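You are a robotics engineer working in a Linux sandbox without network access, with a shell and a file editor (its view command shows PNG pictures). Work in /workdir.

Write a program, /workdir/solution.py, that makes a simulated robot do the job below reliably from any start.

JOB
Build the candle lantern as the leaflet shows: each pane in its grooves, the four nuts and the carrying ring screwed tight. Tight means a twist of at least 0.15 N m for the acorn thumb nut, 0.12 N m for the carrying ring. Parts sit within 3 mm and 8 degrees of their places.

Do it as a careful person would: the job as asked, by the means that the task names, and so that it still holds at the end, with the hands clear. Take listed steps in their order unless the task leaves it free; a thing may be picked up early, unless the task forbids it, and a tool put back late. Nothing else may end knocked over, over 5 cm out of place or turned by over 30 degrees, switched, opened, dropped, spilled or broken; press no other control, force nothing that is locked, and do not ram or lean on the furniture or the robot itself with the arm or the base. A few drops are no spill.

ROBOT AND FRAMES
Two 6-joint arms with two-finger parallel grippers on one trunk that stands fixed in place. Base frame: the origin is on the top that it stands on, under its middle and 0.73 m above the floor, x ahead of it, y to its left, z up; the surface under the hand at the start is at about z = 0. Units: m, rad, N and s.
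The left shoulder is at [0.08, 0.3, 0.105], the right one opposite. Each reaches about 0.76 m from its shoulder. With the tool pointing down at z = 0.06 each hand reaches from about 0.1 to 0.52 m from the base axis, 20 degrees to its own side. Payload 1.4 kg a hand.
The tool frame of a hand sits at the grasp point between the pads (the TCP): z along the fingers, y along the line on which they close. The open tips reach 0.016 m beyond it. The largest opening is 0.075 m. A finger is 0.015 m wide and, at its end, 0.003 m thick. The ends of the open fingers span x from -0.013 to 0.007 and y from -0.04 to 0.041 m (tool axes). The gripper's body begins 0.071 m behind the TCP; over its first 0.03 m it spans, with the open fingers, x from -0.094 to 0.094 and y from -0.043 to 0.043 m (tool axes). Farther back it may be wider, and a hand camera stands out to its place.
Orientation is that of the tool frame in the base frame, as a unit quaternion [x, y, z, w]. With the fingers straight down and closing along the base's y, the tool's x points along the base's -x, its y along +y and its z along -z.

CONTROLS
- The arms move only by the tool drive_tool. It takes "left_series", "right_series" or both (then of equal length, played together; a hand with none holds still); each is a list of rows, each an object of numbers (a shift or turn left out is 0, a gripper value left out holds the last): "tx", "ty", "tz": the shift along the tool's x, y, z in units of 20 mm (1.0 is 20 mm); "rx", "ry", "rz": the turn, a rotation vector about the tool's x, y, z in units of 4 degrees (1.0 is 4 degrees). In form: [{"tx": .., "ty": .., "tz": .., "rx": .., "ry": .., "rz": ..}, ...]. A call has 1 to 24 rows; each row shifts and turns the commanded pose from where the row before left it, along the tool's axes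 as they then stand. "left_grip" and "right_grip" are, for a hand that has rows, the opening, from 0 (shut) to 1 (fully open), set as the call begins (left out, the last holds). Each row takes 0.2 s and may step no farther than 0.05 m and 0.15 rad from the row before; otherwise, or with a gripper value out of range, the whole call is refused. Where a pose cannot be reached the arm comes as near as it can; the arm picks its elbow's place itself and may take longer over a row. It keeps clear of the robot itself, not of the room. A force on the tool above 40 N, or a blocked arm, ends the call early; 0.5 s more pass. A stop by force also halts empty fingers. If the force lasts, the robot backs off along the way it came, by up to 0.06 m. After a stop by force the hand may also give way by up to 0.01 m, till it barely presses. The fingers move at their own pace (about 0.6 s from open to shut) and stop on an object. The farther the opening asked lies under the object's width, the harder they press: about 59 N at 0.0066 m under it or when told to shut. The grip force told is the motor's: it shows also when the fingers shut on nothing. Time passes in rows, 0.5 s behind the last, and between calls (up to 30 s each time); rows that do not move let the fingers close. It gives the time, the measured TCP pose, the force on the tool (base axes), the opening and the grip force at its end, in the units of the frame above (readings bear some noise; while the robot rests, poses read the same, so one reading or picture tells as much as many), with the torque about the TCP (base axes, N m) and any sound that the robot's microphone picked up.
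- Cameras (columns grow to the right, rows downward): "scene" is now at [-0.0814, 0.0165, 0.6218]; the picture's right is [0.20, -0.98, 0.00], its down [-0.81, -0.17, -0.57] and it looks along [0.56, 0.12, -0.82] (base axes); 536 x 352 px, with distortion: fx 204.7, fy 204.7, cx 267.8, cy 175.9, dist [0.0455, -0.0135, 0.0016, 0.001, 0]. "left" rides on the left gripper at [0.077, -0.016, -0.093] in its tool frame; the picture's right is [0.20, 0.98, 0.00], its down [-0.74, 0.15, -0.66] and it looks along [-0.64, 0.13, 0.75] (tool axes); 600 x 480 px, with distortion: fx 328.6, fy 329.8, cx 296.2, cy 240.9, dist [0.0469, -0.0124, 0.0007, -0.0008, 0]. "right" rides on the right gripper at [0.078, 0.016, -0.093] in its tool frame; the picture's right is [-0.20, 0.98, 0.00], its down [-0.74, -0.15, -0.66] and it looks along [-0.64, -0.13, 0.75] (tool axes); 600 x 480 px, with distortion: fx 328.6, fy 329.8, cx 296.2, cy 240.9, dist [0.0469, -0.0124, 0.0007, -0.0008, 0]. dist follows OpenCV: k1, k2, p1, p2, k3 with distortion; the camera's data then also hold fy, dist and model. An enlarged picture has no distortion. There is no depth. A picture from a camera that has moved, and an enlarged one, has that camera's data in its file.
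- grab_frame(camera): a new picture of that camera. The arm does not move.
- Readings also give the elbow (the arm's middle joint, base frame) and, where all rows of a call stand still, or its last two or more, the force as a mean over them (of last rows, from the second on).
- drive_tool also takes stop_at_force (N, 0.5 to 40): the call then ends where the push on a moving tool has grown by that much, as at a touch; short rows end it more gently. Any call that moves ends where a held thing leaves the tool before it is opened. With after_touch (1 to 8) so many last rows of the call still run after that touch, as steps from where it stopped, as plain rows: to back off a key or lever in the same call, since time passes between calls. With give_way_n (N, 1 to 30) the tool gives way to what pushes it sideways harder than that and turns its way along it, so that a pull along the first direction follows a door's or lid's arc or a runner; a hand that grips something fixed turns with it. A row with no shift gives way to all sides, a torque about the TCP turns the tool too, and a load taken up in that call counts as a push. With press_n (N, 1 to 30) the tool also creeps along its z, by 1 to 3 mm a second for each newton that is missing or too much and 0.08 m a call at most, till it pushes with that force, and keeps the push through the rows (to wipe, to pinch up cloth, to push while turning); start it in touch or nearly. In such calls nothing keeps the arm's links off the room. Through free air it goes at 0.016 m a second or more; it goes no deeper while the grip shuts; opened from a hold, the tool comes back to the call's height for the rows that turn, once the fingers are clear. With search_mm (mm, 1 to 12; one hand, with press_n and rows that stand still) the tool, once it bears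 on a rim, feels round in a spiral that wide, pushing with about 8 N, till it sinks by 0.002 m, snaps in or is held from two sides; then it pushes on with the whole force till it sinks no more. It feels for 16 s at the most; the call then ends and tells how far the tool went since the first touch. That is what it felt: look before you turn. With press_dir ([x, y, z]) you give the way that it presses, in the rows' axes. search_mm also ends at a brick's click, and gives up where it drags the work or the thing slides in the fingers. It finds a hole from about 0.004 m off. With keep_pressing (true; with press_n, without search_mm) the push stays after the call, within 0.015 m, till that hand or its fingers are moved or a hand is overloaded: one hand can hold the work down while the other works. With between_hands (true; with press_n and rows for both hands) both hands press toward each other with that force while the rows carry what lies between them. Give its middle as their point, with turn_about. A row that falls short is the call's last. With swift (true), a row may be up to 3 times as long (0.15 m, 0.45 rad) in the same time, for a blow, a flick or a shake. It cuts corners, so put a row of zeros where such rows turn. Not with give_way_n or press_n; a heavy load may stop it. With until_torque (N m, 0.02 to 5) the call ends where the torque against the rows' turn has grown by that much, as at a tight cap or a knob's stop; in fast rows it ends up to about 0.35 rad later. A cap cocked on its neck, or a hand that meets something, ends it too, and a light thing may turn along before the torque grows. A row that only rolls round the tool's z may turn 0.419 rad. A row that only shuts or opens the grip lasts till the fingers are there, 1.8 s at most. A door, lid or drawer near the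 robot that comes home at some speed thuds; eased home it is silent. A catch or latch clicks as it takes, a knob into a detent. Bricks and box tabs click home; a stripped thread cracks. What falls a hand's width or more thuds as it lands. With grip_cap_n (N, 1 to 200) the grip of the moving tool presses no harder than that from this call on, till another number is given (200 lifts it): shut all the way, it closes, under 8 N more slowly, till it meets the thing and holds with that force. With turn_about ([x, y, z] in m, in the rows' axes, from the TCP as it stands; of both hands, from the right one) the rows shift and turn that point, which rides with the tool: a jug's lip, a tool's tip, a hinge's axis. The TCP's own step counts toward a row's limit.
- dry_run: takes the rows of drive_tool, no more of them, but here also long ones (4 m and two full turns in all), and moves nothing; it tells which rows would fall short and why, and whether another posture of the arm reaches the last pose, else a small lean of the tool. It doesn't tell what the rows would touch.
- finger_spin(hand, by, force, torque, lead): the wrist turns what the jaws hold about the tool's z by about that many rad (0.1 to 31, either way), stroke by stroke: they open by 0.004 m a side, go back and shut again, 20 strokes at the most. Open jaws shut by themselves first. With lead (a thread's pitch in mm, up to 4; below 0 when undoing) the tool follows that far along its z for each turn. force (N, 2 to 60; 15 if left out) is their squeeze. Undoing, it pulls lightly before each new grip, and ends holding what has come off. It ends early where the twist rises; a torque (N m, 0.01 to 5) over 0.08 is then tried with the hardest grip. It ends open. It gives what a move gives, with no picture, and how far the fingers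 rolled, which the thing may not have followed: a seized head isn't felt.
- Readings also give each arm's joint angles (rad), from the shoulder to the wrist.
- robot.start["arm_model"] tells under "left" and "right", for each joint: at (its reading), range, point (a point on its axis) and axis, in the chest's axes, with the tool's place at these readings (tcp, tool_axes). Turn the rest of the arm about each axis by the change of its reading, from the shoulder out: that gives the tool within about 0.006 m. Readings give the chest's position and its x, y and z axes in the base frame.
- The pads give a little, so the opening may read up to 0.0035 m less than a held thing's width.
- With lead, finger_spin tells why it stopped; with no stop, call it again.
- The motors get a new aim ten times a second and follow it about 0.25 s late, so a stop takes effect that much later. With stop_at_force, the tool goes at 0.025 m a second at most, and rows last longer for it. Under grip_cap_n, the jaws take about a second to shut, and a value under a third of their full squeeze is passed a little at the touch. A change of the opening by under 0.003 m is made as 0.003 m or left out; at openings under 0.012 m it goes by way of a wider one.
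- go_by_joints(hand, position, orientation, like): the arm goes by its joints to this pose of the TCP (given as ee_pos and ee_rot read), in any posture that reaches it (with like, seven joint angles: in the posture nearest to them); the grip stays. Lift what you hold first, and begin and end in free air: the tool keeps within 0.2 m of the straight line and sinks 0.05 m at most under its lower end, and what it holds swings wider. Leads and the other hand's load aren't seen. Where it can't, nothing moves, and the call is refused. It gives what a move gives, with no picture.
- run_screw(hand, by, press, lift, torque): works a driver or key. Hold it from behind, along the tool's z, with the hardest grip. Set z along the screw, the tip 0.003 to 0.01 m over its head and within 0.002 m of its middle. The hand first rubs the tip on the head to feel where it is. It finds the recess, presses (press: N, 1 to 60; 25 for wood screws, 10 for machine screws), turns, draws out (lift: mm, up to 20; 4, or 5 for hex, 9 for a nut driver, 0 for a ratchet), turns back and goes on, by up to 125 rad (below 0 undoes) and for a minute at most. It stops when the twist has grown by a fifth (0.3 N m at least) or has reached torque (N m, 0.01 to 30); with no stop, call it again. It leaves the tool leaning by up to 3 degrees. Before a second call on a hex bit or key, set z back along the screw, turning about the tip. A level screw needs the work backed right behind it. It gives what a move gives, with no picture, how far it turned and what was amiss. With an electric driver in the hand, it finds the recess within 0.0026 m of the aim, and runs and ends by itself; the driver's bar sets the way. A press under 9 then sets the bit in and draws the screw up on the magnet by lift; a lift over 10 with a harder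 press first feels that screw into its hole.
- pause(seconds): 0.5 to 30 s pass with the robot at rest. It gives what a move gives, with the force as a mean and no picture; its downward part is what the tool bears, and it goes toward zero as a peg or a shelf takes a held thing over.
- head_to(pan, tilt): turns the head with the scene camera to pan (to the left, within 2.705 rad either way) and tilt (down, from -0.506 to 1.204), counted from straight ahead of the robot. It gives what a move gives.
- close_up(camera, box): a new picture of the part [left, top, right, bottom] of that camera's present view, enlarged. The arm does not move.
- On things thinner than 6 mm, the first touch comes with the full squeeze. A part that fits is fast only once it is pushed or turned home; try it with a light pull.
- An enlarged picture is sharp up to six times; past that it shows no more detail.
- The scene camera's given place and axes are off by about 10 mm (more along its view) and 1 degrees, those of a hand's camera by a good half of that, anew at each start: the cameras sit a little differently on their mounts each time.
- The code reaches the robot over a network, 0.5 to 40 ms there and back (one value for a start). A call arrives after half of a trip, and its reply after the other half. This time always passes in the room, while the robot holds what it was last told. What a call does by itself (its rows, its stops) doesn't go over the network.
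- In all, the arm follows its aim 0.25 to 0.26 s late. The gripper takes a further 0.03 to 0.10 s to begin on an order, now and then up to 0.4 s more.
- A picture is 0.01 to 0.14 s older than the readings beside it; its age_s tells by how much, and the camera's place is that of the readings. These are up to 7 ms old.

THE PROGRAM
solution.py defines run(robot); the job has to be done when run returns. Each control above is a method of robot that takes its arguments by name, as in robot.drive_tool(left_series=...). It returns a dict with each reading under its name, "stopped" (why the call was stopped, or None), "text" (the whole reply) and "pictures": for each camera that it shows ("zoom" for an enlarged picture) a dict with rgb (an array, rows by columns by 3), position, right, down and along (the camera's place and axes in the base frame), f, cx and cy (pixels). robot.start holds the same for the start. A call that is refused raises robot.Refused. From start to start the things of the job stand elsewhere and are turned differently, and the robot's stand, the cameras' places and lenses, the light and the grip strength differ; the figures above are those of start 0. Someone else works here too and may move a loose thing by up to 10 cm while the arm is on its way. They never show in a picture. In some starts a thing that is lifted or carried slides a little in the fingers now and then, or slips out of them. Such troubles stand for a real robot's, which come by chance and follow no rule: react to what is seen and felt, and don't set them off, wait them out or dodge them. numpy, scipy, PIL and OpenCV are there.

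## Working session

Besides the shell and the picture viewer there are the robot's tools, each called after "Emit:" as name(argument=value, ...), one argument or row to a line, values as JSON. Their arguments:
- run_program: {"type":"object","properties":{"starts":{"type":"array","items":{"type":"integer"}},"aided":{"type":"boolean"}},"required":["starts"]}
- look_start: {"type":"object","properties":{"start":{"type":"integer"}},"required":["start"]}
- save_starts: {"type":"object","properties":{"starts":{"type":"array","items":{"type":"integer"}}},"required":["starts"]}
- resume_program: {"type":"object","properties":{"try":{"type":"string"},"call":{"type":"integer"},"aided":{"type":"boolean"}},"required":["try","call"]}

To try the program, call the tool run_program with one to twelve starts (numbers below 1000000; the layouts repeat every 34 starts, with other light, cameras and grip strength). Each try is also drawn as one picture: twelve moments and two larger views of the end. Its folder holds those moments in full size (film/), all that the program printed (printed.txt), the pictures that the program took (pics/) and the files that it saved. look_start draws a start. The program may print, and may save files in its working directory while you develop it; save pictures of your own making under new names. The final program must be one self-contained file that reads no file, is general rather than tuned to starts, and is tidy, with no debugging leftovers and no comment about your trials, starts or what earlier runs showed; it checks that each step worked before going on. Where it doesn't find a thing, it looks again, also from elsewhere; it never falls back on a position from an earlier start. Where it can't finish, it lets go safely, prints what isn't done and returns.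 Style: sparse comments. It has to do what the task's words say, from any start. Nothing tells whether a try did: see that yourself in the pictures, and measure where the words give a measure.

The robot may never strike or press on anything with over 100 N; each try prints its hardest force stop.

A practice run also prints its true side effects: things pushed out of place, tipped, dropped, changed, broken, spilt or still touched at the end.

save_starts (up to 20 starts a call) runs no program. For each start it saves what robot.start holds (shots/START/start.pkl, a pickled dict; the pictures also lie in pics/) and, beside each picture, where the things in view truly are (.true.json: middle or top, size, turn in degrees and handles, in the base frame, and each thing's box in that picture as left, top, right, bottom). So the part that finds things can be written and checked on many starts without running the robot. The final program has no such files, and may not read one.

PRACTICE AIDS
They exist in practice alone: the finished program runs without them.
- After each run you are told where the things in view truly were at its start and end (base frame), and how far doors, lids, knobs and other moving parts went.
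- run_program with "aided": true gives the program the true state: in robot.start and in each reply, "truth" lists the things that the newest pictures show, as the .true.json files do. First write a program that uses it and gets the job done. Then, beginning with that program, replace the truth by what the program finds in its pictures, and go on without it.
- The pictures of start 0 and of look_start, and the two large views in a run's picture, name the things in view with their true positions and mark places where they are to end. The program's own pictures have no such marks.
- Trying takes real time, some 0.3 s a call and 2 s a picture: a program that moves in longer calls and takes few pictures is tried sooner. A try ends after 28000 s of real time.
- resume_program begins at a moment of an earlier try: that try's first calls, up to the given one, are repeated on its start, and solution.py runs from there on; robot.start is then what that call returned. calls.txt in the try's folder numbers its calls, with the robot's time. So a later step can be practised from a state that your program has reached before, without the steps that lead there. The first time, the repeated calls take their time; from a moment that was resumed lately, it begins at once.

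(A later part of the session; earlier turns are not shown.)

```bash
cd /workdir && cat src/35_kin.py src/40_arm.py
```

```text
# -------------------------------------------------------------- kinematics

JOINT_AXES = Z, Y, Y, Y, X, Z
LINKS = shift(0.02), shift(z=0.2641), shift(-0.06, 0, 0.245), shift(z=0.0741), np.eye(4), shift(0.044, 0, 0.1662)
SHOULDER = {side: shift(0.06, 0.3 * side, 0.105) for side in (1, -1)}
LIMITS = {side: np.array([sorted((-3.019 * side, 2.583 * side)), (-1.536, 2.059), (0.035, 3.054), (-1.536, 1.536),
                          (-1.536, 1.536), (-2.059, 2.059)]).T for side in (1, -1)}


def chain(side, q):
    """The frames of the six joints and of the tool."""
    T, frames = SHOULDER[side], []
    for k, (axis, link) in enumerate(zip(JOINT_AXES, LINKS)):
        frames.append(T @ turn(axis, q[..., k]))
        T = frames[-1] @ link
    return frames + [T]


def joints_for(side, T):
    """Joint angles for tool poses; a pose beyond reach gets a stretched elbow."""
    wrist = (T @ inv(LINKS[5]))[..., :3, 3] - SHOULDER[side][:3, 3]
    q1 = np.arctan2(wrist[..., 1], wrist[..., 0])
    M = turn(Z, -q1) @ T
    pitch = (np.arctan2(M[..., 0, 2], M[..., 2, 2]) + 1) % (2 * PI) - 1
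    out = np.hypot(wrist[..., 0], wrist[..., 1]) - 0.02 - 0.0741 * np.sin(pitch)
    up = wrist[..., 2] - 0.0741 * np.cos(pitch)
    a, b = 0.2641, np.hypot(0.06, 0.245)
    bend = np.arccos(np.clip((out ** 2 + up ** 2 - a * a - b * b) / (2 * a * b), -1, 1))
    q2 = np.arctan2(out, up) - np.arctan2(b * np.sin(bend), a + b * np.cos(bend))
    q3 = bend + np.arctan2(0.06, 0.245)
    return np.stack([q1, q2, q3, pitch - q2 - q3, -np.arcsin(np.clip(M[..., 1, 2], -1, 1)),
                     np.arctan2(M[..., 1, 0], M[..., 1, 1])], -1)


def slack(side, q):
    """How far the joints are from their limits and the arm from being stretched or leaning far back."""
    low, high = LIMITS[side]
    return np.minimum(np.minimum(q - low, high - q).min(-1), np.minimum(q[..., 2] - 0.6, q[..., 1] + 0.85))
# -------------------------------------------------------------------- arms

OPEN = 0.075
ROW_KEYS, ROW_UNITS = ("tx", "ty", "tz", "rx", "ry", "rz"), spread(20, 20, 20, 4, 4, 4)
# Standard deviations of joint offsets, joint give under weight, the shoulder's place and the camera's mount.
ARM_ERRORS = np.r_[DEG * np.array([0.7, 0.7, 0.7, 2.5, 2.5, 2.5]),
                   0, 0.002, 0.003, 0.012, 0.02, 0, spread(5, 5, 3, 0.6, 0.6, 0.6), spread(3.5, 3.5, 7, 0.5, 0.5, 0.5)]
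REACH = np.array([1, 1, 0.6, 0.08, 0.08, 0.04])
HEAD_ERRORS = spread(6, 6, 12, 0.8, 0.8, 0.8)
MASSES = (1, 0.9, (0, 0, 0.13)), (2, 0.9, (-0.05, 0, 0.13)), (3, 0.75, (0, 0, 0.07)), (5, 0.7, (0, 0, 0.07))


class Lost(Trouble):
    """A thing is not where it was thought to be."""


class Camera:
    def __init__(self, robot, name, frame):
        self.robot, self.name, self.frame = robot, name, frame
        self.whole = View(robot.start["pictures"][name], frame)
        self.told = self.whole.told

    def sees(self, points, border=3):
        local = apply(inv(self.frame.pose), points)
        return (local[..., 2] > 0.03) & self.whole.inside(self.whole.pixel(local), border)

    def take(self, box=None):
        if box is None:
            picture = self.robot.grab_frame(camera=self.name)["pictures"][self.name]
        else:
            picture = self.robot.close_up(camera=self.name, box=[int(b) for b in box])["pictures"]["zoom"]
        view = View(picture, self.frame)
        self.told = view.told
        return view

    def look(self, points=None):
        """A picture, enlarged as far as these points allow."""
        seen = () if points is None else points[self.sees(points, -20)]
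        if len(seen) < 2:
            return self.take()
        uv, size = self.whole.project(seen), self.whole.size
        share = max(((np.ptp(uv, axis=0) * 1.1 + 16) / size).max(), 1 / 6)
        if share > 0.8:
            return self.take()
        corner = np.clip((uv.min(0) + uv.max(0) - share * size) / 2, 0, size * (1 - share))
        return self.take(np.r_[corner, corner + share * size])


class Arm:
    """One arm. Poses are true ones as far as known; joint angles are those of the motors."""

    def __init__(self, robot, name, side):
        self.robot, self.name, self.side = robot, name, side
        self.errors = np.zeros(len(ARM_ERRORS))
        self.hand = Frame(name + " hand", shape=HANDS[side])
        self.fingers = [Frame("finger", parent=self.hand, shape=FINGERS[s]) for s in (1, -1)]
        self.links = [Frame("link", shape=shape) for shape in ARM_LINKS.values()]
        self.pedestal = Frame("pedestal", SHOULDER[side], shape=PEDESTAL)
        self.bodies = [self.hand, *self.fingers, *self.links]
        self.grasp = Frame("grasp", parent=self.hand)
        self.camera = Camera(robot, name, Frame(name + " camera", parent=self.hand))
        self.load, self.held_gap = None, 0
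        self.fix = np.eye(4)
        self.read(robot.start)
        self.mount = inv(chain(side, self.q)[-1]) @ self.camera.told
        self.camera.frame.T = self.mount
        self.aim, self.lag = self.q, np.zeros(6)

    def bend(self, q, errors):
        frames, torque = chain(self.side, q), np.zeros(np.shape(q))
        for link, mass, centre in MASSES:
            point = frames[link][..., :3, :3] @ centre + frames[link][..., :3, 3]
            for k in range(1, link + 1):
                lever, axis = point - frames[k][..., :3, 3], frames[k][..., :3, JOINT_AXES[k]]
                torque[..., k] += 9.8 * mass * (lever[..., 0] * axis[..., 1] - lever[..., 1] * axis[..., 0])
        return errors[..., :6] + errors[..., 6:12] * torque

    def seat(self, errors):
        return SHOULDER[self.side] @ from_twist(errors[..., 12:18]) @ inv(SHOULDER[self.side])

    def frames(self, q, errors=None):
        errors = self.errors if errors is None else errors
        seat = self.seat(errors)
        return [seat @ T for T in chain(self.side, q + self.bend(q, errors))]

    def joints(self, poses):
        true = joints_for(self.side, inv(self.seat(self.errors)) @ poses)
        return true - self.bend(true - self.errors[:6], self.errors)

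    def update(self, q):
        self.q = q
        frames = self.frames(q)
        self.hand.T = self.fix @ frames[-1]
        for link, k in zip(self.links, ARM_LINKS):
            link.T = frames[k]

    def read(self, reply):
        pose = shift(*reply[self.name + "_ee_pos"])
        pose[:3, :3] = Rotation.from_quat(reply[self.name + "_ee_rot"]).as_matrix()
        self.update(joints_for(self.side, pose))
        self.gap = reply[self.name + "_finger_gap"]
        self.squeeze = reply[self.name + "_finger_force"]
        self.force = np.array(reply[self.name + "_ft_force"])
        self.torque = np.array(reply[self.name + "_ft_torque"])
        for finger, side in zip(self.fingers, (1, -1)):
            finger.T = shift(y=side * self.gap / 2)

    def look(self, points=None):
        view = self.camera.look(points)
        self.update(joints_for(self.side, view.told @ inv(self.mount)))
        return view

    def snapshot(self, points):
        """A view that stays where it was taken when the arm moves on."""
        view = self.look(points)
        view.frame = Frame("eye", self.camera.frame.pose)
        return view

    def trust(self):
        """Keeps what a fit found for the hand's pose, until the arm travels on."""
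        self.fix = self.hand.T @ inv(self.frames(self.q)[-1])

    def send(self, path, gap=None, **options):
        """Plays one row for each set of joint angles; tells whether the call was stopped."""
        for first in range(0, len(path), 24):
            part = path[first:first + 24]
            pose, rows = chain(self.side, self.aim)[-1], []
            for goal in chain(self.side, np.array(part))[-1]:
                step = to_twist(inv(pose) @ goal).round(4)  # the controller's resolution
                rows.append(dict(zip(ROW_KEYS, (step / ROW_UNITS).tolist())))
                pose = pose @ from_twist(step)
            options[self.name + "_series"] = rows
            if gap is not None:
                options[self.name + "_grip"] = float(np.clip(gap / OPEN, 0, 1))
            reply = self.robot.drive_tool(**options)
            self.read(reply)
            stopped = reply["stopped"] or ("out of reach" in reply["text"] and "out of reach")
            self.aim = self.q if stopped else joints_for(self.side, pose)
            if self.load and (self.gap < self.held_gap - 0.0025 or self.squeeze < 0.5):
                raise Lost(f"the {self.load.name} slipped out of the fingers")
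            if stopped:
                return stopped
        return None

    def play(self, path, pace=1.0, **options):
        """Follows a dense joint path with a soft start and end."""
        path = np.r_[[self.aim], path]
        poses = chain(self.side, path)[-1]
        steps = to_twist(inv(poses[:-1]) @ poses[1:])
        length = np.max([norm(steps[:, :3]) / 0.045, norm(steps[:, 3:]) / 0.135, abs(np.diff(path, axis=0)).max(1) / 0.2], 0)
        length = np.r_[0, np.cumsum(length / pace + 1e-9)]
        count = int(length[-1] + min(1.5, 2 * length[-1])) + 1
        share = np.minimum(1, (np.minimum(np.arange(count), np.arange(count)[::-1]) + 1) / 2.6)
        while share.max() / share.sum() * length[-1] > 1:
            share = np.insert(share, len(share) // 2, 1)
        at = np.cumsum(share) / share.sum() * length[-1]
        return self.send(np.column_stack([np.interp(at, length, column) for column in path.T]), **options)

    def follow(self, poses, pace=0.3, **options):
        return self.play(self.joints(inv(self.fix) @ poses) + self.lag, pace, **options)

    @property
    def commanded(self):
        return self.fix @ self.frames(self.aim - self.lag)[-1]

    def glide(self, goal, pace=0.3, **options):
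        """Moves the tool straight to the goal."""
        return self.follow(between(self.commanded, goal, np.linspace(0, 1, 21)[1:]), pace, **options)

    def settle(self, goal, within=0.0008, tries=3):
        """Goes to the goal through free air and makes up for friction and sag."""
        if norm(to_twist(inv(goal) @ self.commanded) * REACH) > within / 2:
            self.glide(goal)
        for attempt in range(tries):
            miss = norm(to_twist(inv(goal) @ self.hand.pose) * REACH)
            log("settle", self.name, mmdeg(to_twist(inv(goal) @ self.hand.pose)), self.lag * 1000)
            if miss < within:
                break
            self.lag += (0.9 if miss > 0.002 else 0.55) * (self.aim - self.q - self.lag)
            self.send([self.joints(inv(self.fix) @ goal) + self.lag])

    def grip(self, gap, force=200, rows=2):
        self.send(np.tile(self.aim, (rows, 1)), gap, grip_cap_n=force)

    def ends(self, hand, gap, headroom=0):
        """Pose, shape and safety margin of the gripper's parts; headroom is granted under the fingers."""
        fingers = [(shift(z=headroom) @ hand @ shift(y=side * gap / 2), FINGERS[side], 0) for side in (1, -1)]
        return [(hand, self.hand.shape, 0.002)] + fingers

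    def clearance(self, q, points, gap=None, load=None, headroom=0):
        """How far the arm keeps from the points, the table and itself; load is a shape and its pose in the hand."""
        frames = self.frames(q)
        ends = self.ends(frames[-1], self.gap if gap is None else gap, headroom)
        if load is not None:
            ends.append((frames[-1] @ load[1], load[0], 0))
        with_pedestal = np.r_[points, apply(self.pedestal.pose, PEDESTAL.cloud)]
        room = [shape.nearest(frames[k], points) - 0.008 for k, shape in ARM_LINKS.items()]
        room = [np.min(room, 0) * FAR / (FAR - 0.008)]
        for T, shape, margin in ends:
            corners = apply(T, shape.corners)
            room += [shape.nearest(T, with_pedestal) - margin, corners[..., 2].min(1) - margin,
                     ARM_LINKS[1].distance(apply(inv(frames[1]), corners)).min(1)]
        room += [apply(frames[k], ARM_LINKS[k].corners)[..., 2].min(1) - 0.02 for k in (2, 3)]
        return np.min(room, 0)


class Calibration:
    """Finds the errors of the arms and of the scene camera from sightings of the base."""

    def __init__(self, arms, head, base):
        self.arms, self.head, self.base = arms, head, base
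        self.sightings, self.mounts = [], []
        self.places = []
        self.head_error = np.zeros(6)
        self.base_moved()

    def base_moved(self):
        self.places.append(np.r_[self.base.T[:2, 3], yaw_of(self.base.T)])

    @staticmethod
    def weight(information, floor):
        return np.linalg.cholesky(np.linalg.inv(np.linalg.inv(information + np.eye(6)) + np.diag(floor ** 2))).T

    def add_mount(self, arm, information):
        self.mounts.append((arm, arm.camera.frame.T, self.weight(information, spread(0.2, 0.2, 0.5, 0.1, 0.1, 0.1))))

    def add(self, arm, information):
        """Notes where a camera (the scene's without an arm) was fitted to be, relative to the base."""
        camera = arm.camera if arm else self.head
        self.sightings.append((arm, arm.q if arm else None, len(self.places) - 1, inv(self.base.pose) @ camera.frame.pose,
                               self.weight(information, spread(0.4, 0.4, 0.5, 0.08, 0.08, 0.08))))

    def split(self, x):
        n = len(ARM_ERRORS)
        return {arm: x[..., k * n:k * n + n] for k, arm in enumerate(self.arms)}, x[..., 2 * n:2 * n + 6], x[..., 2 * n + 6:]

    def misses(self, x):
        errors, head, places = self.split(x)
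        bases = flat(places[:, 0::3], places[:, 1::3], places[:, 2::3])
        out = []
        for owner in (*self.arms, None):
            some = [s for s in self.sightings if s[0] is owner]
            if not some:
                continue
            _, q, place, seen, weight = map(np.array, zip(*some))
            if owner:
                e = errors[owner]
                camera = owner.frames(q, e[:, None])[-1] @ (owner.mount @ from_twist(e[:, 18:]))[:, None]
            else:
                camera = (self.head.told @ from_twist(head))[:, None]
            out.append((weight @ to_twist(inv(bases[:, place] @ seen) @ camera)[..., None])[..., 0])
        for arm, seen, weight in self.mounts:
            out.append((to_twist(inv(seen) @ arm.mount @ from_twist(errors[arm][:, 18:])) @ weight.T)[:, None])
        return np.concatenate(out, 1)

    def solve(self):
        sigma = np.r_[ARM_ERRORS, ARM_ERRORS, HEAD_ERRORS, np.tile([0.05, 0.05, 0.3], len(self.places))]
        x = np.concatenate([arm.errors for arm in self.arms] + [self.head_error] + self.places)
        mean = np.r_[np.zeros(len(x) - 3 * len(self.places)), np.ravel(self.places)]
        for tolerance in (100, 20, 5, 4):
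            misses = self.misses(x + np.r_[np.zeros((1, len(x))), np.diag(sigma * 1e-3)])
            trust = 1 / np.sqrt(1 + np.sum(misses[0] ** 2, 1, keepdims=True) / tolerance ** 2)
            J = ((misses[1:] - misses[0]) * trust * 1e3).reshape(len(x), -1)
            gradient = J @ (misses[0] * trust).ravel() + (x - mean) / np.maximum(sigma, 1e-9)
            x = x - sigma * np.linalg.solve(J @ J.T + np.eye(len(x)), gradient)
        errors, self.head_error, places = self.split(x)
        self.places = list(places.reshape(-1, 3))
        self.base.T = flat(*self.places[-1])
        self.head.frame.T = self.head.told @ from_twist(self.head_error)
        for arm in self.arms:
            arm.errors, arm.fix = errors[arm], np.eye(4)
            arm.camera.frame.T = arm.mount @ from_twist(arm.errors[18:])
            arm.update(arm.q)
        return norm(misses[0])
```

```bash
cd /workdir && cat src/50_detect.py src/60_bench.py
```

```text
# ----------------------------------------------------------- finding things

WORKSPACE = np.array(list(itertools.product((-0.1, 0.66), (-0.66, 0.66), (0, 0.1))))
LYING = shift(-POST_LENGTH / 2, 0, POST_HALF) @ turn(Y, PI / 2) @ turn(Z, PI)
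IN_SLOT = spread(0.7, 0.4, 0.1, 2.5, 0.2, 0.3)
COUNTS = {"roof": 1, "pane": 4, "post": 4, "socket": 1, "candle": 1, "ring": 1, "nut": 4}
# How each part can stand on the table, and the turns that change its look.
RESTS = {"base": (np.eye(4), degrees(0, 85, 5)), "roof": (np.eye(4), degrees(0, 85, 5)),
         "post": (LYING, degrees(-90, 85, 5)),
         "socket": (np.eye(4), [0]), "candle": (np.eye(4), [0]), "nut": (np.eye(4), [0]),
         "ring": (np.eye(4), degrees(0, 165, 15)), "rack": (np.eye(4), degrees(0, 355, 5)),
         "pane": (np.eye(4), degrees(0, 175, 5))}


def table_grid(step):
    return np.column_stack(grid(*(np.arange(WORKSPACE[0, k], WORKSPACE[-1, k], step) for k in (X, Y)), [0.0]))


def quadratic(u, v):
    return np.stack([1 + 0 * u, u, v, u * u, u * v, v * v], -1)


def ramp(value, low, high):
    return np.clip((value - low) / (high - low), 0, 1)


def freedom(part, mm, deg):
    """Standard deviations of the pose of a part that rests on the table."""
    up = abs(part.pose[2, :3]) > 0.7
    sigma = np.r_[np.where(up, 0.1, mm) * MM, np.where(up, deg, 0.1) * DEG]
    if part.name == "pane":
        sigma[3] = 2.5 * DEG
    return sigma


class Finder:
    """Looks for parts in one view by their colour and outline."""

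    def __init__(self, view, known):
        self.view, self.known = view, list(known)
        logs = np.log(cv2.GaussianBlur(view.rgb.astype(np.float32), (0, 0), 0.8) + 10)
        floor = self.in_sight(table_grid(0.01))
        if len(floor) < 20:
            raise Trouble("the table is out of sight")
        uv = view.project(floor)
        seen, terms = view.sample(uv[None], logs)[0], quadratic(*(uv / view.size - 0.5).T)
        off = seen - np.median(seen, 0)
        for tolerance in (0.2, 0.12, 0.1):
            weighted = terms.T / (1 + np.sum(off ** 2, 1) / tolerance ** 2) ** 2
            surface = np.linalg.solve(weighted @ terms + np.diag([0, 1, 1, 3, 3, 3]), weighted @ seen)
            off = seen - terms @ surface
        table = quadratic(*np.meshgrid(*[np.linspace(-0.5, 0.5, 40)] * 2)) @ surface
        r, g, b = np.moveaxis(logs - cv2.resize(table.astype(np.float32), view.size), 2, 0)
        light, red, yellow = (r + g + b) / 3, r - g, g - b
        self.maps = {DARK: ramp(-light, 0, 0.35) * ramp(-yellow, 0.02, 0.11),
                     COPPER: ramp(red, 0.12, 0.26) * ramp(red - yellow, -0.08, 0.04),
                     BRASS: ramp(yellow, 0.08, 0.24) * ramp(yellow - red, -0.05, 0.07),
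                     WAX: ramp(light - 2 * red, 0.1, 0.3) * ramp(-red, -0.02, 0.03)}
        self.maps[AMBER] = self.maps[BRASS]

    @property
    def eye(self):
        return self.view.frame.pose[:3, 3]

    def in_sight(self, points, image=None):
        local = apply(inv(self.view.frame.pose), points)
        uv = self.view.pixel(local)
        keep = (local[:, 2] > 0.04) & self.view.inside(uv)
        if image is not None:
            keep[keep] = image[tuple(np.rint(uv[keep]).astype(int).T[::-1])] > 0.35
        points, solids = points[keep], Solids(self.known, self.known, None)
        first = [solids.cast(self.eye, part)[0] for part in np.array_split(points, len(points) // 1500 + 1)]
        return points[np.concatenate(first) > norm(points - self.eye)]

    def guesses(self, shape, rests, count):
        """The poses at which the picture best shows the shape's material inside its outline and none outside."""
        stuff, anchor = shape.stuff[0], shape.core
        image, size = self.maps[stuff], norm(np.ptp(shape.corners, axis=0))
        step = np.clip(size / 40, 0.0015, 0.004)
        seeds = self.in_sight(table_grid(step) + [0, 0, apply(rests[0], anchor)[2]], cv2.blur(image, (5, 5)))
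        cells = np.unique(np.floor(seeds / 0.06), axis=0, return_inverse=True)[1].ravel()
        found = []
        for cell in np.unique(cells):
            points = seeds[cells == cell]
            if len(points) < 6:
                continue
            middle, uv = points.mean(0), np.rint(self.view.project(points)).astype(np.int32)
            for rest in rests:
                body = Frame("guess", shift(*middle - apply(rest, anchor)) @ rest, shape=shape)
                bands = self.bands(body, max(step, 0.0018)) - self.view.project(middle)
                index = np.clip(uv[:, None, None] + np.rint(bands).astype(np.int32), 0, self.view.size - 1)
                score = image[index[..., 1], index[..., 0]].mean(2) @ [1, -1]
                found.append((score.max(), shift(*points[score.argmax()] - middle) @ body.T))
        best = []
        for score, T in sorted(found, key=lambda item: -item[0]):
            if score > 0.3 and len(best) < count and all(norm(apply(T, anchor) - apply(B, anchor)) > 0.018 for _, B in best):
                best.append((score, T))
        return best

    def bands(self, body, width):
        rows = visible_outline(body, self.eye, Solids([body], clear=None))[0]
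        rows = rows[rows[:, 9] == body.shape.stuff[0]]
        if body.shape.stuff[0] == WAX:  # in the shade it looks like the table
            height = apply(body.T, rows[:, :3])[:, 2]
            rows = rows[height > 0.45 * height.max()]
        rows = rows[np.linspace(0, len(rows) - 1, 50).astype(int)]
        points, R = apply(body.T, rows[:, :3]), body.T[:3, :3]
        across = unit(np.cross(rows[:, 3:6] @ R.T, points - self.eye))
        across *= width * np.sign(np.sum(across * (rows[:, 6:9] @ R.T), 1))[:, None]
        return self.view.project(np.array([points - across, points + across]))

    def confirm(self, parts, free):
        fit = Fit([self.view], [parts], free, self.known)
        return fit.quality(*parts)

    def find(self, name, count):
        """Up to count parts of this kind, besides the known things."""
        rest, yaws = RESTS[name]
        rated = []
        for score, T in self.guesses(SHAPES[name], turn(Z, yaws) @ rest, count + 3):
            part = Frame(name, T, shape=SHAPES[name])
            quality = self.confirm([part], {part: freedom(part, 3, 4)})
            log("guess", name, score, quality, part.T[:2, 3])
            if quality > 0.5 and score + quality > 1.15:
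                rated.append((score + quality, part))
        parts = []
        for _, part in sorted(rated, key=lambda item: -item[0]):
            inner = apply(part.T, part.shape.core)
            if len(parts) < count and all(f.shape.distance(apply(inv(f.pose), inner)) > 0.003 for f in self.known):
                parts.append(part)
                self.known.append(part)
        return parts

    def find_rack(self, slots):
        """The rack, by the panes that stand in these slots, and those panes."""
        loaded = Shape()
        for T in slots:
            loaded.solid(apply(T, SHAPES["pane"].corners), AMBER, cloud=False)
        loaded.solid(SHAPES["rack"].corners, WOOD, False, False)
        best, found = 1.0, []
        for score, T in self.guesses(loaded, turn(Z, RESTS["rack"][1]), 3):
            rack = Frame("rack", T, shape=SHAPES["rack"])
            panes = [Frame("pane", slot, rack, SHAPES["pane"]) for slot in slots]
            free = {rack: freedom(rack, 4, 3), **{pane: IN_SLOT for pane in panes}}
            quality = self.confirm([rack] + panes, free)
            log("guess", "rack", score, quality, rack.T[:2, 3])
            if score + quality > best:
                best, found = score + quality, [rack] + panes
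        self.known += found
        return found

    def find_leaflet(self):
        """A wall that rises from the near edge of the big white sheet."""
        white = cv2.morphologyEx(np.uint8(self.maps[WAX] > 0.5), cv2.MORPH_CLOSE, np.ones((7, 7)))
        points = table_grid(0.004)
        points = self.in_sight(points[points[:, 0] > 0.4], cv2.morphologyEx(white, cv2.MORPH_OPEN, np.ones((9, 9))))
        edge = np.array([points[points[:, 1] == y][0] for y in np.unique(points[:, 1])])
        if len(edge) < 25:
            return []
        a, b = edge[:-20], edge[20:]
        normals = unit(np.cross(b - a, [0, 0, 1]))
        on_line = abs(np.einsum("kij,kj->ki", edge - a[:, None], normals)) < 0.005
        k = on_line.sum(1).argmax()
        ends = edge[on_line[k]][[0, -1]]
        half = norm(ends[1] - ends[0]) / 2 + 0.015
        corners = [(x + 0.15 * z, y, z) for x in (0, 0.1) for y in (-half, half) for z in (0, 0.3)]
        pose = flat(*ends.mean(0)[:2], np.arctan2(normals[k, 1], normals[k, 0]))
        self.known.append(Frame("leaflet", pose, shape=Shape().solid(corners, PAPER, outline=False)))
        return self.known[-1:]
# ------------------------------------------------------------ moving about

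PARKED = np.array([2.2, 0.3, 1.2, 0.9, 0, 0])
NUDGES = np.array([(0.02, 0, 0.02), (-0.01, 0.017, 0.02), (-0.01, -0.017, 0.02)])
LEVERS = np.array([0.5, 0.5, 0.45, 0.28, 0.2, 0.12])


def above(T, height):
    return shift(z=height) @ T


def cloud_of(frames):
    return np.vstack([apply(f.pose, f.shape.cloud) for f in frames])


def sampled(corners, step=0.012):
    """Joint angles along a path with these corners, and how far along it each lies."""
    length = np.r_[0, np.cumsum(norm(np.diff(corners, axis=0) * LEVERS) + 1e-9)]
    at = np.union1d(np.arange(0, length[-1], step), length)
    return np.column_stack([np.interp(at, length, column) for column in np.transpose(corners)]), at


class Bench:
    """The robot and what it knows of the things around it."""

    def __init__(self, robot):
        self.robot = robot
        self.left, self.right = self.arms = Arm(robot, "left", 1), Arm(robot, "right", -1)
        self.head = Camera(robot, "scene", Frame("scene camera"))
        self.mast = Frame("mast", shape=MAST)
        self.base, self.things = None, []
        self.calibration, self.watching = None, False
        self.rng = np.random.default_rng(1)

    def other(self, arm):
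        return self.right if arm is self.left else self.left

    def bodies(self):
        return self.things + [self.mast] + [b for arm in self.arms for b in arm.bodies + [arm.pedestal]]

    def obstacles(self, arm, ignore=(), with_other=True):
        other = self.other(arm)
        frames = [f for f in self.things if f not in ignore and f is not arm.load] + [self.mast, other.pedestal]
        return cloud_of(frames + (other.bodies if with_other else []))

    def route(self, arm, goal, gap):
        points = self.obstacles(arm)
        load = arm.load and (arm.load.shape, inv(arm.hand.pose) @ arm.load.pose)
        first, last = np.minimum(arm.clearance(np.array([arm.q, goal]), points, gap, load), FAR)
        count = 400
        share = np.sort(self.rng.uniform(-0.2, 1.2, (count, 2, 1)).clip(0, 1), 1)
        size = self.rng.uniform(0.1, 1, (count, 1, 1))
        detour = size * ([0, -0.5, -0.5, 0.3, 0, 0] + 0.35 * self.rng.normal(size=(count, 1, 6)))
        vias = arm.q + share * (goal - arm.q) + detour * self.rng.uniform(0.6, 1.4, (count, 2, 6))
        vias = vias[(slack(arm.side, vias) > 0.03).all(1)]
        paths = [np.array([arm.q, goal])] + sorted((np.r_[[arm.q], v, [goal]] for v in vias), key=lambda p: sampled(p, 9)[1][-1])
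        for corners in paths:
            path, at = sampled(corners)
            needed = np.min([0.7 * first + 0.12 * at, 0.7 * last + 0.12 * (at[-1] - at), 0.019 + 0 * at], 0) - 0.001
            if all((arm.clearance(path[k], points, gap, load) > needed[k]).all() for k in (slice(0, None, 6), slice(None))):
                return path
        return None

    def travel(self, arm, goal, gap=None):
        """Goes to these joint angles on a path that keeps clear of everything."""
        if norm((goal - arm.q) * LEVERS) < 0.002 and gap is None:
            return
        arm.fix = np.eye(4)
        arm.update(arm.q)
        width = max(arm.gap, gap or 0)
        path = self.route(arm, goal, width)
        if path is None and not self.is_parked(self.other(arm)) and not self.other(arm).load:
            self.park(self.other(arm))
            path = self.route(arm, goal, width)
        if path is None:
            raise Trouble(f"the {arm.name} arm finds no free way")
        arm.lag = np.zeros(6)
        stopped = arm.play(path[1:], 0.7 if arm.load else 1.0, gap=gap)
        if stopped:
            raise Trouble(f"the {arm.name} arm was stopped on its way: {stopped}")

    @staticmethod
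    def parking(arm):
        return PARKED * [arm.side, 1, 1, 1, 1, 1]

    def is_parked(self, arm):
        return abs(arm.q - self.parking(arm)).max() < 0.1

    def park(self, arm):
        if not self.is_parked(arm):
            self.travel(arm, self.parking(arm))

    def clear_the_view(self):
        """Leaves the start pose upward, before anything is known of the table."""
        for arm in self.arms:
            t = np.linspace(0, 1, 21)[1:]
            place = flat(*arm.hand.pose[:2, 3], arm.q[0], arm.hand.pose[2, 3])
            tilt = turn(Y, -30 * DEG * np.clip(1.15 * t - 0.15, 0, 1))
            rising = arm.joints(above(place, (0.24 - place[2, 3]) * t) @ tilt @ inv(place) @ arm.hand.pose)
            arm.play(np.r_[rising, sampled([rising[-1], self.parking(arm)])[0]])
            self.park(arm)
        self.robot.head_to(pan=0.0, tilt=1.05)
        self.head.frame.T = self.head.take().told

    def panorama(self, focal=600):
        """The table as the scene camera sees it, joined from enlarged pictures."""
        whole = self.head.take()
        uv = np.clip(whole.project(WORKSPACE), 0, whole.size)
        low, high, tile = uv.min(0), uv.max(0), whole.size * whole.f[0] / focal * 1.1
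        counts = np.ceil((high - low - 6) / (tile - 6)).astype(int)
        first = np.floor((low - whole.centre) / whole.f * focal)
        size = np.ceil((high - low) / whole.f * focal).astype(int)
        rgb = np.zeros((size[1], size[0], 3), np.uint8)
        for corner in np.column_stack(grid(*map(np.linspace, low, high - tile, counts))):
            view = self.head.take(np.r_[corner, corner + tile])
            scale = focal / view.f[0]
            matrix = np.c_[scale * np.eye(2), -scale * view.centre - first]
            (u0, v0), (u1, v1) = corner.astype(int), (corner + tile).astype(int)
            gain = np.median(whole.rgb[v0:v1, u0:u1], (0, 1)) / np.median(view.rgb, (0, 1))
            evened = np.clip(view.rgb * gain, 0, 255).astype(np.uint8)
            covered = cv2.warpAffine(np.full(evened.shape[:2], 255, np.uint8), matrix, size) == 255
            rgb[covered] = cv2.warpAffine(evened, matrix, size)[covered]
        axes = dict(zip(("right", "down", "along", "position"), view.told[:3].T))
        return View(dict(rgb=rgb, f=focal, cx=-first[0], cy=-first[1], **axes), self.head.frame)

    def vantages(self, arm, point, distances, count=2500):
        """Joint angles at which the hand camera sees the point past the fingertips."""
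        offset = point - SHOULDER[arm.side][:3, 3]
        heading = np.arctan2(offset[1], offset[0]) + self.rng.uniform(-1.5, 1.5, count)
        poses = tool(heading, self.rng.uniform(-0.2, 1.7, count)) @ turn(Z, self.rng.uniform(-0.9, 0.9, count))
        camera = poses @ arm.camera.frame.T
        ray = camera[:, :3, :3] @ unit(np.array([0, -0.33, 1]))
        poses[:, :3, 3] = point - ray * self.rng.uniform(*distances, (count, 1)) - camera[:, :3, 3]
        q = arm.joints(poses)
        return q[slack(arm.side, q) > 0.08]

    def find_mount(self, arm, view):
        fit = Fit([view], [arm.fingers], {arm.camera.frame: ARM_ERRORS[18:] * 1.3})
        if fit.quality(*arm.fingers) < 0.6:
            fit.undo()
            return False
        self.calibration.add_mount(arm, fit.information(view, *arm.fingers))
        return True

    def sight_base(self, arm, doubt):
        """Fits a picture of the base and adds it to the calibration."""
        points = apply(self.base.pose, self.base.shape.corners)
        view = arm.look(points) if arm else self.head.look(points)
        if arm:
            free = {arm.hand: doubt * spread(3, 3, 3, 0.8, 0.8, 0.8)}
        else:
            free = {self.head.frame: HEAD_ERRORS}
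        fit = Fit([view], [[self.base]], free, self.bodies())
        good = fit.quality(self.base) > 0.55
        log("sight", arm and arm.name, fit.quality(self.base), fit.x, fit=fit, keep=not good)
        if good:
            self.calibration.add(arm, fit.information(view, self.base))
        fit.undo()
        self.misses = self.calibration.solve()
        return good

    def calibrate(self, arm, wanted=8):
        q = self.vantages(arm, apply(self.base.pose, [0, 0, 0.05]), (0.24, 0.36))
        hands = arm.frames(q)[-1]
        eyes = (hands @ arm.camera.frame.T)[:, :3, 3]
        q = q[(eyes[:, 2] > 0.12) & (hands[:, 2, 3] > 0.08) & (hands[:, 0, 3] < 0.5) & (q[:, 1] > -0.6)]
        q = q[arm.clearance(q, np.vstack([self.obstacles(arm) + d for d in NUDGES])) > 0.022]
        chosen, seen = [q[np.argmin(norm(q - np.median(q, 0)))]], 0
        while len(chosen) < wanted + 3:
            chosen.append(q[np.argmax(cdist(q * [1.5, 1.3, 1, 1, 1.2, 0.7], np.multiply(chosen, [1.5, 1.3, 1, 1, 1.2, 0.7])).min(1))])
        spare, chosen = chosen[wanted:], chosen[:wanted]
        while seen < wanted and chosen:
            k = np.argmin(norm((np.array(chosen) - arm.q) * LEVERS)) if seen else 0
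            self.travel(arm, chosen.pop(k))
            if self.sight_base(arm, (4, 2.5, 2, 1.5)[min(seen, 3)]):
                seen += 1
            elif spare:
                chosen.append(spare.pop())
        if seen < 5:
            raise Trouble(f"the {arm.name} camera does not see the base")

    def loose(self, name):
        return [f for f in self.things if f.name == name and (f.parent is None or f.parent.name == "rack")]

    def seated(self, name):
        return [f for f in self.things if f.name == name and f.parent is self.base]

    def survey(self):
        """Finds the base and everything that is neither built in nor held."""
        for arm in self.arms:
            self.park(arm)
        slots = [SLOTS[np.argmin([norm((slot - f.T)[:3, 3]) for slot in SLOTS])] for f in self.loose("pane") if f.parent]
        racks = self.loose("rack")
        self.things = [f for f in self.things if f.parent is not None and f.parent.name != "rack"]
        lantern = [f for f in self.things if f.parent is self.base]
        finder = Finder(self.panorama(), [f for f in self.bodies() if f not in lantern])
        self.things += finder.find_leaflet() + [self.find_base(finder, lantern)]
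        self.things += (finder.find_rack(slots if racks else SLOTS) if slots or not racks else []) or racks
        for name, count in COUNTS.items():
            missing = count - sum(f.name == name for f in self.things)
            if missing > 0:
                self.things += finder.find(name, missing)
        log("survey", {name: len(self.loose(name)) for name in COUNTS})

    def find_base(self, finder, lantern):
        view = finder.view
        if self.base is None:
            found = finder.find("base", 1)
            if not found:
                raise Trouble("the lantern base is nowhere to be seen")
            self.base = found[0]
            Fit([view], [found], {self.head.frame: HEAD_ERRORS, self.base: freedom(self.base, 3, 2)})
            return self.base
        base, before = self.base, self.base.T
        for k in range(2):
            places = [before] if k == 0 else [T @ turn(Z, a) for _, T in finder.guesses(base.shape, turn(Z, RESTS["base"][1]), 2)
                                              for a in degrees(0, 270, 90)]
            rated = []
            for base.T in places:
                quality = finder.confirm([base] + lantern, {base: freedom(base, 3, 2)})
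                rated.append((quality - 0.03 * abs(wrap(yaw_of(base.T) - yaw_of(before))), base.T))
            quality, base.T = max(rated, key=lambda item: item[0], default=(0, before))
            if quality > 0.6:
                finder.known += [base] + lantern
                return base
        base.T = before
        raise Trouble("the lantern is nowhere to be seen")
```

```bash
cd /workdir && cat src/70_handle.py src/75_fit.py src/80_job.py
```

```text
# ---------------------------------------------------------- handling parts

HOVER = 0.045
HAND_DOUBT = spread(0.8, 0.8, 0.8, 0.17, 0.17, 0.17)
STILL = np.eye(4)[None]
ROUND = turn(Z, degrees(0, 345, 15))
FOUR_WAYS = ROUND[::6]
TWO_WAYS = ROUND[::12]


class Hold:
    """The ways to hold one kind of part: poses of the tool in the part's frame."""

    def __init__(self, grips, symmetry, width, gap, force, play):
        self.grips, self.symmetry = grips.reshape(-1, 4, 4), symmetry.reshape(-1, 4, 4)
        self.width, self.gap, self.force, self.play = width * MM, gap * MM, force, play


def pinch(heights, tilts, depth, offsets=(0,)):
    """Tool poses that put the point at each height of the part this far beyond the TCP (mm)."""
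    height, tilt, offset = grid(heights, tilts, offsets)
    return shift(offset * MM, 0, height * MM) @ tool(0, tilt) @ shift(z=-depth * MM)


def either_end(length):
    return np.array([np.eye(4), shift(z=length) @ turn(X, PI)])


USUAL_PLAY = spread(1.5, 0.4, 1.5, 0.7, 2, 0.7)
HOLDS = {
    "socket": Hold(pinch([30.5], degrees(0, 50, 5), 8), ROUND, 42, 52, 25, USUAL_PLAY),
    "candle": Hold(pinch([54], degrees(0, 60, 5), 5), ROUND, 35, 46, 25, USUAL_PLAY),
    "post": Hold(FOUR_WAYS[:, None] @ pinch([98, 113], degrees(-112, 112, 8), 10),
                 turn(Z, PI / 4) @ either_end(POST_LENGTH) @ turn(Z, -PI / 4), 20, 32, 50, spread(1, 0.3, 1, 0.5, 1.5, 0.5)),
    "pane": Hold(pinch([100, 110], degrees(-50, 55, 5), 2, [0, 15]), TWO_WAYS[:, None] @ either_end(PANE_HEIGHT),
                 3, 18, 40, spread(1.5, 0.3, 1.5, 0.5, 1.5, 0.7)),
    "roof": Hold(pinch([59.5], degrees(0, 50, 5), 0), ROUND, 40, 54, 59, spread(1.5, 0.4, 1.5, 0.7, 3, 0.7)),
    "nut": Hold(pinch([14], degrees(0, 50, 5), 5), ROUND, 22, 32, 20, USUAL_PLAY),
    "ring": Hold(pinch([7], degrees(40, 55, 5), 10), ROUND, 26, 36, 25, USUAL_PLAY),
}
PASSED_BY_HAND = "post", "pane"


def stacked(poses, top, step=0.015):
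    """The poses on the way up from each pose."""
    return above(poses[..., None, :, :], np.linspace(0, top, int(top / step) + 2))


def backed(poses, distance):
    return poses @ shift(z=-distance)


class Choice:
    """For each grip of a part: how easy it is for an arm at the best of some poses, and that pose."""

    def __init__(self, arm, ease, poses):
        self.arm, self.ease, self.poses = arm, ease.max(0), poses[ease.argmax(0)]


def common_grip(firsts, lasts):
    """The ease, the choices and the grip with which one arm best does both."""
    plans = []
    for first, last in zip(firsts, lasts):
        ease = np.minimum(np.minimum(first.ease, last.ease), 1) + 0.05 * last.ease * (first.ease > 0.2)
        plans.append((ease.max(), first, last, ease.argmax()))
    return max(plans, key=lambda plan: plan[0])


class Handler(Bench):
    """Picks parts up, passes them on and sets them down."""

    def ease(self, arm, ways, gap, ignore):
        """How comfortably the hand can follow each way: below 0.2 not at all, 1 well."""
        q = arm.joints(ways)
        score = np.minimum(slack(arm.side, q).min(-1) / 0.3, 1.5)
        score[abs(np.diff(q, axis=-2)).max((-1, -2)) > 1] = -1
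        good = score > 0.2
        if good.any():
            room = arm.clearance(q[good].reshape(-1, 6), self.obstacles(arm, ignore, False), gap, headroom=0.008)
            room = room.reshape(good.sum(), -1).min(1) / 0.012
            score[good] = 0.9 * np.minimum(score[good], room) + 0.05 * (score[good] + room)
        return score

    def choices(self, part, poses, top=HOVER, turns=STILL):
        """The choice of each arm for moving the part up from these poses and through these turns."""
        hold = HOLDS[part.name]
        tools = poses[:, None, None] @ turns @ hold.grips[:, None]
        ways = stacked(tools, top, 0.025).reshape(tools.shape[:2] + (-1, 4, 4))
        downward = tools[:, :, 0, 2, 2] < -np.cos(57 * DEG)
        choices = []
        for arm in self.arms:
            ease = np.zeros(downward.shape)
            ease[downward] = self.ease(arm, ways[downward], hold.gap, [part])
            choices.append(Choice(arm, ease, poses))
        return choices

    def locate(self, arm, part, doubt):
        """Finds a part anew with the hand's camera; the doubt about its place is in mm."""
        view = arm.look(np.vstack([cloud_of([part]) + 3 * doubt * MM * d for d in np.r_[np.eye(3), -np.eye(3)]]))
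        holder = self.other(arm)
        held = holder.load is part
        free = {holder.grasp: HOLDS[part.name].play} if held else {part: freedom(part, doubt, 3)}
        fit = Fit([view], [[part]], {**free, arm.hand: doubt * HAND_DOUBT}, self.bodies())
        log("locate", part.name, fit.quality(part), *map(mmdeg, (fit.x * fit.sigmas).reshape(-1, 6)), fit=fit)
        if fit.quality(part) > 0.5:
            return arm.trust()
        fit.undo()
        if not held:
            raise Lost(f"the {part.name} is not where it was")

    def reach(self, arm, goal, gap=None):
        """Travels to a tool pose, sending the other arm away if it is near."""
        other = self.other(arm)
        if not other.load and norm(cloud_of(other.bodies) - goal[:3, 3]).min() < 0.3:
            self.park(other)
        self.travel(arm, arm.joints(goal), gap)

    def pick(self, arm, part, grip, away=above):
        self.reach(arm, away(part.pose @ grip, HOVER), HOLDS[part.name].gap)
        self.locate(arm, part, 4)
        arm.settle(away(part.pose @ grip, 0.028), 0.0015)
        self.locate(arm, part, 2)
        arm.settle(away(part.pose @ grip, 0.028), 0.0015)
        arm.settle(part.pose @ grip, 0.0012, 2)
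        log("at grip", mmdeg(to_twist(inv(part.pose @ grip) @ arm.hand.pose)))
        if not self.close_on(arm, part):
            arm.grip(HOLDS[part.name].gap)
            arm.glide(away(arm.commanded, HOVER))
            raise Lost(f"the fingers missed the {part.name}")

    def close_on(self, arm, part):
        hold = HOLDS[part.name]
        arm.grip(0, hold.force)
        log("gripped", part.name, arm.gap * 1000, arm.squeeze)
        if not max(hold.width - 0.005, 0.0008) < arm.gap < hold.width + 0.002:
            return False
        part.attach(arm.grasp)
        part.T = shift(y=-apply(part.T, part.shape.core)[Y]) @ part.T
        arm.load, arm.held_gap = part, arm.gap
        return True

    def let_go(self, arm, parent=None):
        part, arm.load = arm.load, None
        if part.parent is arm.grasp:
            part.attach(parent)
        arm.grasp.T = np.eye(4)
        arm.grip(HOLDS[part.name].gap)

    def rise(self, arm, height, pace=0.4):
        """Goes straight up as far as the arm can, by this height at most."""
        way = stacked(arm.commanded, height, 0.005)
        way = way[np.cumprod(slack(arm.side, arm.joints(way)) > 0.03, dtype=bool)]
        if len(way) > 1:
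            arm.follow(way, pace)

    def take(self, choice, k, part):
        """Picks up a resting part with the k-th grip."""
        part.put(choice.poses[k])
        self.pick(choice.arm, part, HOLDS[part.name].grips[k])
        self.rise(choice.arm, 0.13)
        return choice.arm

    def meeting(self, giver, part, grip, wishes):
        """The best way to pass on a part held with this grip: rating, giver's pose, symmetry and taker's grip."""
        taker, hold = self.other(giver), HOLDS[part.name]
        way, k = grid(np.arange(len(hold.symmetry)), np.flatnonzero(wishes > 0.2))
        grips = inv(grip) @ hold.symmetry[way] @ hold.grips[k]
        points = np.vstack([apply(T, shape.cloud) for T, shape, _ in giver.ends(np.eye(4), hold.gap)])
        room = np.min([shape.nearest(T, points) for T, shape, _ in taker.ends(grips, hold.gap)], 0)
        worth = np.minimum(np.minimum(wishes[k], 1), (room - 0.006) / 0.012)
        best = np.argsort(-worth - 0.2 * self.rng.random(len(k)))[:min(30, np.sum(worth > 0.2))]
        x, y, z, pitch, yaw, roll = self.rng.uniform((0.22, -0.15, 0.2, 0.6, -1.2, -1.7), (0.48, 0.15, 0.42, 2.9, 1.2, 1.7), (1200, 6)).T
        hands = flat(x, y, np.arctan2(y - 0.3 * giver.side, x - 0.06), z) @ turn(Y, pitch) @ turn(X, yaw) @ turn(Z, roll)
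        ease = np.minimum(*(slack(giver.side, giver.joints(backed(hands, d))) for d in (0, HOVER))) / 0.3
        hands, ease = hands[ease > 0.5], ease[ease > 0.5, None]
        for d in (0, HOVER):
            ease = np.minimum(ease, slack(taker.side, joints_for(taker.side, backed(hands[:, None] @ grips[best], d))) / 0.4)
        rating = np.minimum(ease, worth[best]) + 0.1 * (np.minimum(ease, 1.5) + worth[best] - 2)
        things = cloud_of([f for f in self.things if f is not part] + [self.mast])
        for i, j in zip(*np.unravel_index(np.argsort(-rating, None)[:min(40, np.sum(rating > 0.15))], rating.shape)):
            q = giver.joints(backed(hands[i], np.array([0, HOVER])))
            links = np.vstack([apply(giver.frames(q[0])[n], shape.cloud) for n, shape in ARM_LINKS.items()])
            others = taker.joints(backed(hands[i] @ grips[best[j]], np.array([0, HOVER])))
            if (giver.clearance(q, things, hold.gap, (part.shape, inv(grip))).min() > 0.02
                    and taker.clearance(others, np.r_[things, links], hold.gap).min() > 0.02):
                return rating[i, j], hands[i], hold.symmetry[way[best[j]]], k[best[j]]
        return 0, None, None, None

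    def passes(self, part, firsts, lasts):
        """The best plan with one or two hand-overs: rating, first choice and grip, meetings and last choice."""
        hold, best = HOLDS[part.name], (0,)
        outward = np.clip(-hold.grips[:, 2, 2] / 0.7, 0, 1)
        tries = [(min(a.ease[k], b.ease.max(), 1) * (0.5 if a.arm is b.arm else 1), a, k, b)
                 for a in firsts for b in lasts for k in np.flatnonzero(a.ease > 0.2)]
        tries.sort(key=lambda t: -t[0] - 0.3 * outward[t[2]] - 3 * hold.grips[t[2], 2, 3])
        for limit, first, k, last in tries[:30]:
            if 0.75 * limit < best[0]:
                continue
            arm, grip, meetings = first.arm, k, []
            for wishes in [outward, last.ease][first.arm is not last.arm:]:
                rating, *meeting, grip = self.meeting(arm, part, hold.grips[grip], wishes)
                limit, arm = min(limit, rating), self.other(arm)
                if limit <= best[0]:
                    break
                meetings.append((*meeting, grip))
            else:
                best = limit, first, k, meetings, last
        return best

    def hand_over(self, giver, hand, way, k):
        taker, part = self.other(giver), giver.load
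        self.reach(giver, hand)
        part.T = part.T @ way
        self.pick(taker, part, HOLDS[part.name].grips[k], backed)
        self.let_go(giver)
        giver.glide(backed(giver.commanded, HOVER), 0.5)
        return taker

    def fetch(self, part, seats, top, turns=STILL):
        """Brings the part to this height over one of its seats, which are given in the base's frame."""
        firsts = self.choices(part, part.pose @ HOLDS[part.name].symmetry)
        lasts = self.choices(part, self.base.pose @ seats, top, turns)
        ease, first, last, k = common_grip(firsts, lasts)
        possible = min(max(c.ease.max() for c in choices) for choices in (firsts, lasts))
        log("plan", part.name, ease, first.arm.name, [c.ease.max().round(2) for c in firsts + lasts])
        meetings = []
        if ease < 0.5 * min(possible, 1) and part.name in PASSED_BY_HAND:
            plan = self.passes(part, firsts, lasts)
            log("passes", plan[0])
            if plan[0] > max(ease, 0):
                ease, first, k, meetings, last = plan
        elif ease < 0.5 * min(possible, 1) and self.move_within_reach(part, firsts, lasts, ease):
            return self.fetch(part, seats, top, turns)
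        if ease < 0.2:
            raise Trouble(f"no arm can bring the {part.name} to its place")
        arm = self.take(first, k, part)
        for hand, way, k in meetings:
            arm = self.hand_over(arm, hand, way, k)
        seat = inv(self.base.pose) @ last.poses[k]
        self.reach(arm, self.hand_for(arm, self.base.pose @ above(seat, top)))
        return arm, seat

    def hand_for(self, arm, pose):
        """The tool pose that puts the held part at this pose."""
        return pose @ inv(arm.grasp.T @ arm.load.T)
# ------------------------------------------------------------ fitting parts

# How far built-in parts can lie from their places.
SEATED_PLAY = {"post": spread(0.5, 0.5, 0.1, 0.3, 0.3, 3), "roof": spread(0.5, 0.5, 0.3, 0.1, 0.1, 0.4)}


class Fitter(Handler):
    """Lines held parts up by sight and lowers them into their seats."""

    def lantern(self):
        """The built-in parts by which the cameras find the lantern."""
        return [self.base] + self.seated("post") + self.seated("roof")

    def watch(self, observer, point, across):
        """Brings the free hand's camera to where it best sees a shift of the point across its view."""
        holder = self.other(observer)
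        q = self.vantages(observer, point, (0.15, 0.32), 5000)
        eyes = (observer.frames(q)[-1] @ observer.camera.frame.T)[:, :3, 3]
        rays = unit(point - eyes)
        rating = (-abs(rays @ across) - abs(rays[:, 2] + 0.2) - 1.5 * norm(point - eyes)
                  - 0.15 * norm((q - observer.q) * LEVERS))
        best = np.argsort(-rating)[:200]
        swept = [cloud_of(holder.bodies[:3]) - [0, 0, h] for h in (0.05, 0.1, 0.15)]
        best = best[observer.clearance(q[best], np.vstack([self.obstacles(observer)] + swept)) > 0.02][:40]
        solids = Solids([f for f in self.bodies() if f not in observer.bodies])
        marks = point + [(0, 0, h) for h in (-0.04, -0.025, -0.01, 0.01, 0.03)]
        for k in best:
            rating[k] += 2 * np.mean(solids.cast(eyes[k], marks)[0] > norm(marks - eyes[k]) - 0.025)
        if len(best):
            self.travel(observer, q[best[rating[best].argmax()]])
        return len(best) > 0

    def inspect(self, arm, doubt, limit):
        """Fits the held part and the lantern in the pictures, from more sides until the doubt is under the limit."""
        part, observer, lantern = arm.load, self.other(arm), self.lantern()
        focus, points = part.pose[:3, 3], cloud_of(lantern + [part])
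        near = points[norm(points - focus) < 0.11]
        views = [arm.look(np.r_[near, cloud_of([part])]), self.head.look(points)]
        if self.watching and observer.camera.sees(focus, 40):
            views.append(observer.snapshot(near))
        for attempt in range(3):
            free = {arm.grasp: doubt * HOLDS[part.name].play, arm.hand: 2 * doubt * HAND_DOUBT,
                    self.base: freedom(self.base, doubt, 0.5 * doubt), self.head.frame: 0.4 * HAND_DOUBT,
                    **{view.frame: 4 * HAND_DOUBT for view in views[2:]},
                    **{f: SEATED_PLAY[f.name] for f in lantern[1:]}}
            fit = Fit(views, [[part], lantern], free, self.bodies())
            size, direction = fit.doubt(part, self.base, focus)
            good = min(fit.quality(part), fit.quality(*lantern)) > 0.5
            log("inspect", part.name, [round(fit.quality(*g, view=v), 2) for g in ([part], lantern) for v in views], size * 1000,
                *map(mmdeg, (fit.x * fit.sigmas).reshape(-1, 6)[:3]), fit=fit, views=views)
            if (good and size < limit) or attempt == 2 or not self.watch(observer, focus, direction):
                break
            self.watching = True
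            fit.undo()
            views.append(observer.snapshot(near))
        fit.undo(*([self.head.frame] if good else fit.frames))
        arm.trust()
        return good

    def goal(self, arm, seat, height):
        return self.hand_for(arm, self.base.pose @ above(seat, height))

    def miss(self, arm, seat):
        """The held part's pose relative to its seat."""
        return to_twist(inv(self.base.pose @ seat) @ arm.load.pose)

    def line_up(self, arm, seat, height, doubt, limit):
        """Holds the part at this height over its seat, and looks until that changes little."""
        for attempt in range(3):
            arm.settle(self.goal(arm, seat, height), 0.0012)
            before = self.miss(arm, seat)
            if not self.inspect(arm, doubt, limit) and not self.inspect(arm, 5, limit):
                raise Lost(f"the {arm.load.name} or the lantern is not where it was")
            log("miss", mmdeg(self.miss(arm, seat)))
            if norm((self.miss(arm, seat) - before)[:3]) < 0.002 * doubt:
                break

    def lower(self, arm, seat, height, pace=0.1, **options):
        stopped = arm.glide(self.goal(arm, seat, height), pace, **options)
        log("lowered", height * 1000, mmdeg(self.miss(arm, seat)), arm.force, stopped)
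        return self.miss(arm, seat)[Z]

    def insert(self, arm, seat, entry, limit):
        """Lowers the held part into its seat; it meets its guide at the entry height."""
        self.watching = False
        self.line_up(arm, seat, entry + 0.014, 2, limit)
        for attempt in range(5):
            self.line_up(arm, seat, entry + 0.005, 0.7, limit)
            arm.settle(self.goal(arm, seat, entry + 0.003), 0.0006, 6)
            if self.lower(arm, seat, entry - 0.007) < entry - 0.004 and norm(self.miss(arm, seat)[:2]) < 0.0025:
                break
            self.lower(arm, seat, entry + 0.006)
        else:
            raise Trouble(f"the {arm.load.name} does not go in")
        depth = self.lower(arm, seat, -0.004, 0.2, stop_at_force=20)
        if depth > 0.002 or norm(self.miss(arm, seat)[:2]) > 0.003:
            raise Trouble(f"the {arm.load.name} does not go home")
        arm.load.put(self.base.pose @ seat)
        self.let_go(arm, self.base)
# ------------------------------------------------------------------ the job

class Builder(Fitter):
    def prepare(self):
        self.clear_the_view()
        self.survey()
        self.calibration = Calibration(self.arms, self.head, self.base)
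        for arm in self.arms:
            self.find_mount(arm, arm.camera.whole)
        self.sight_base(None, 1)
        for arm in self.arms:
            self.calibrate(arm)
            self.park(arm)
        self.survey()

    def fit_round(self, name, floor, entry):
        """Lowers the socket or the candle between the rods."""
        top = ROD_TOP + 0.015 - floor
        arm, seat = self.fetch(self.loose(name)[0], above(ROUND, floor), top)
        self.line_up(arm, seat, top, 2, 0.001)
        self.insert(arm, seat, entry - floor, 0.0004)
        self.rise(arm, top)

    def open_seats(self, name, seats):
        taken = [f.T[:3, 3] for f in self.seated(name)]
        return np.array([T for T in seats if all(norm(T[:2, 3] - p[:2]) > 0.02 for p in taken)])

    def fit_upright(self, name, places, entry):
        """Lowers a post over its rod or a pane into its grooves."""
        top = entry + 0.014 - FLOOR
        arm, seat = self.fetch(self.loose(name)[0], self.open_seats(name, above(places, FLOOR)), top)
        self.insert(arm, seat, entry - FLOOR, 0.0003)
        self.rise(arm, 0.07)
```

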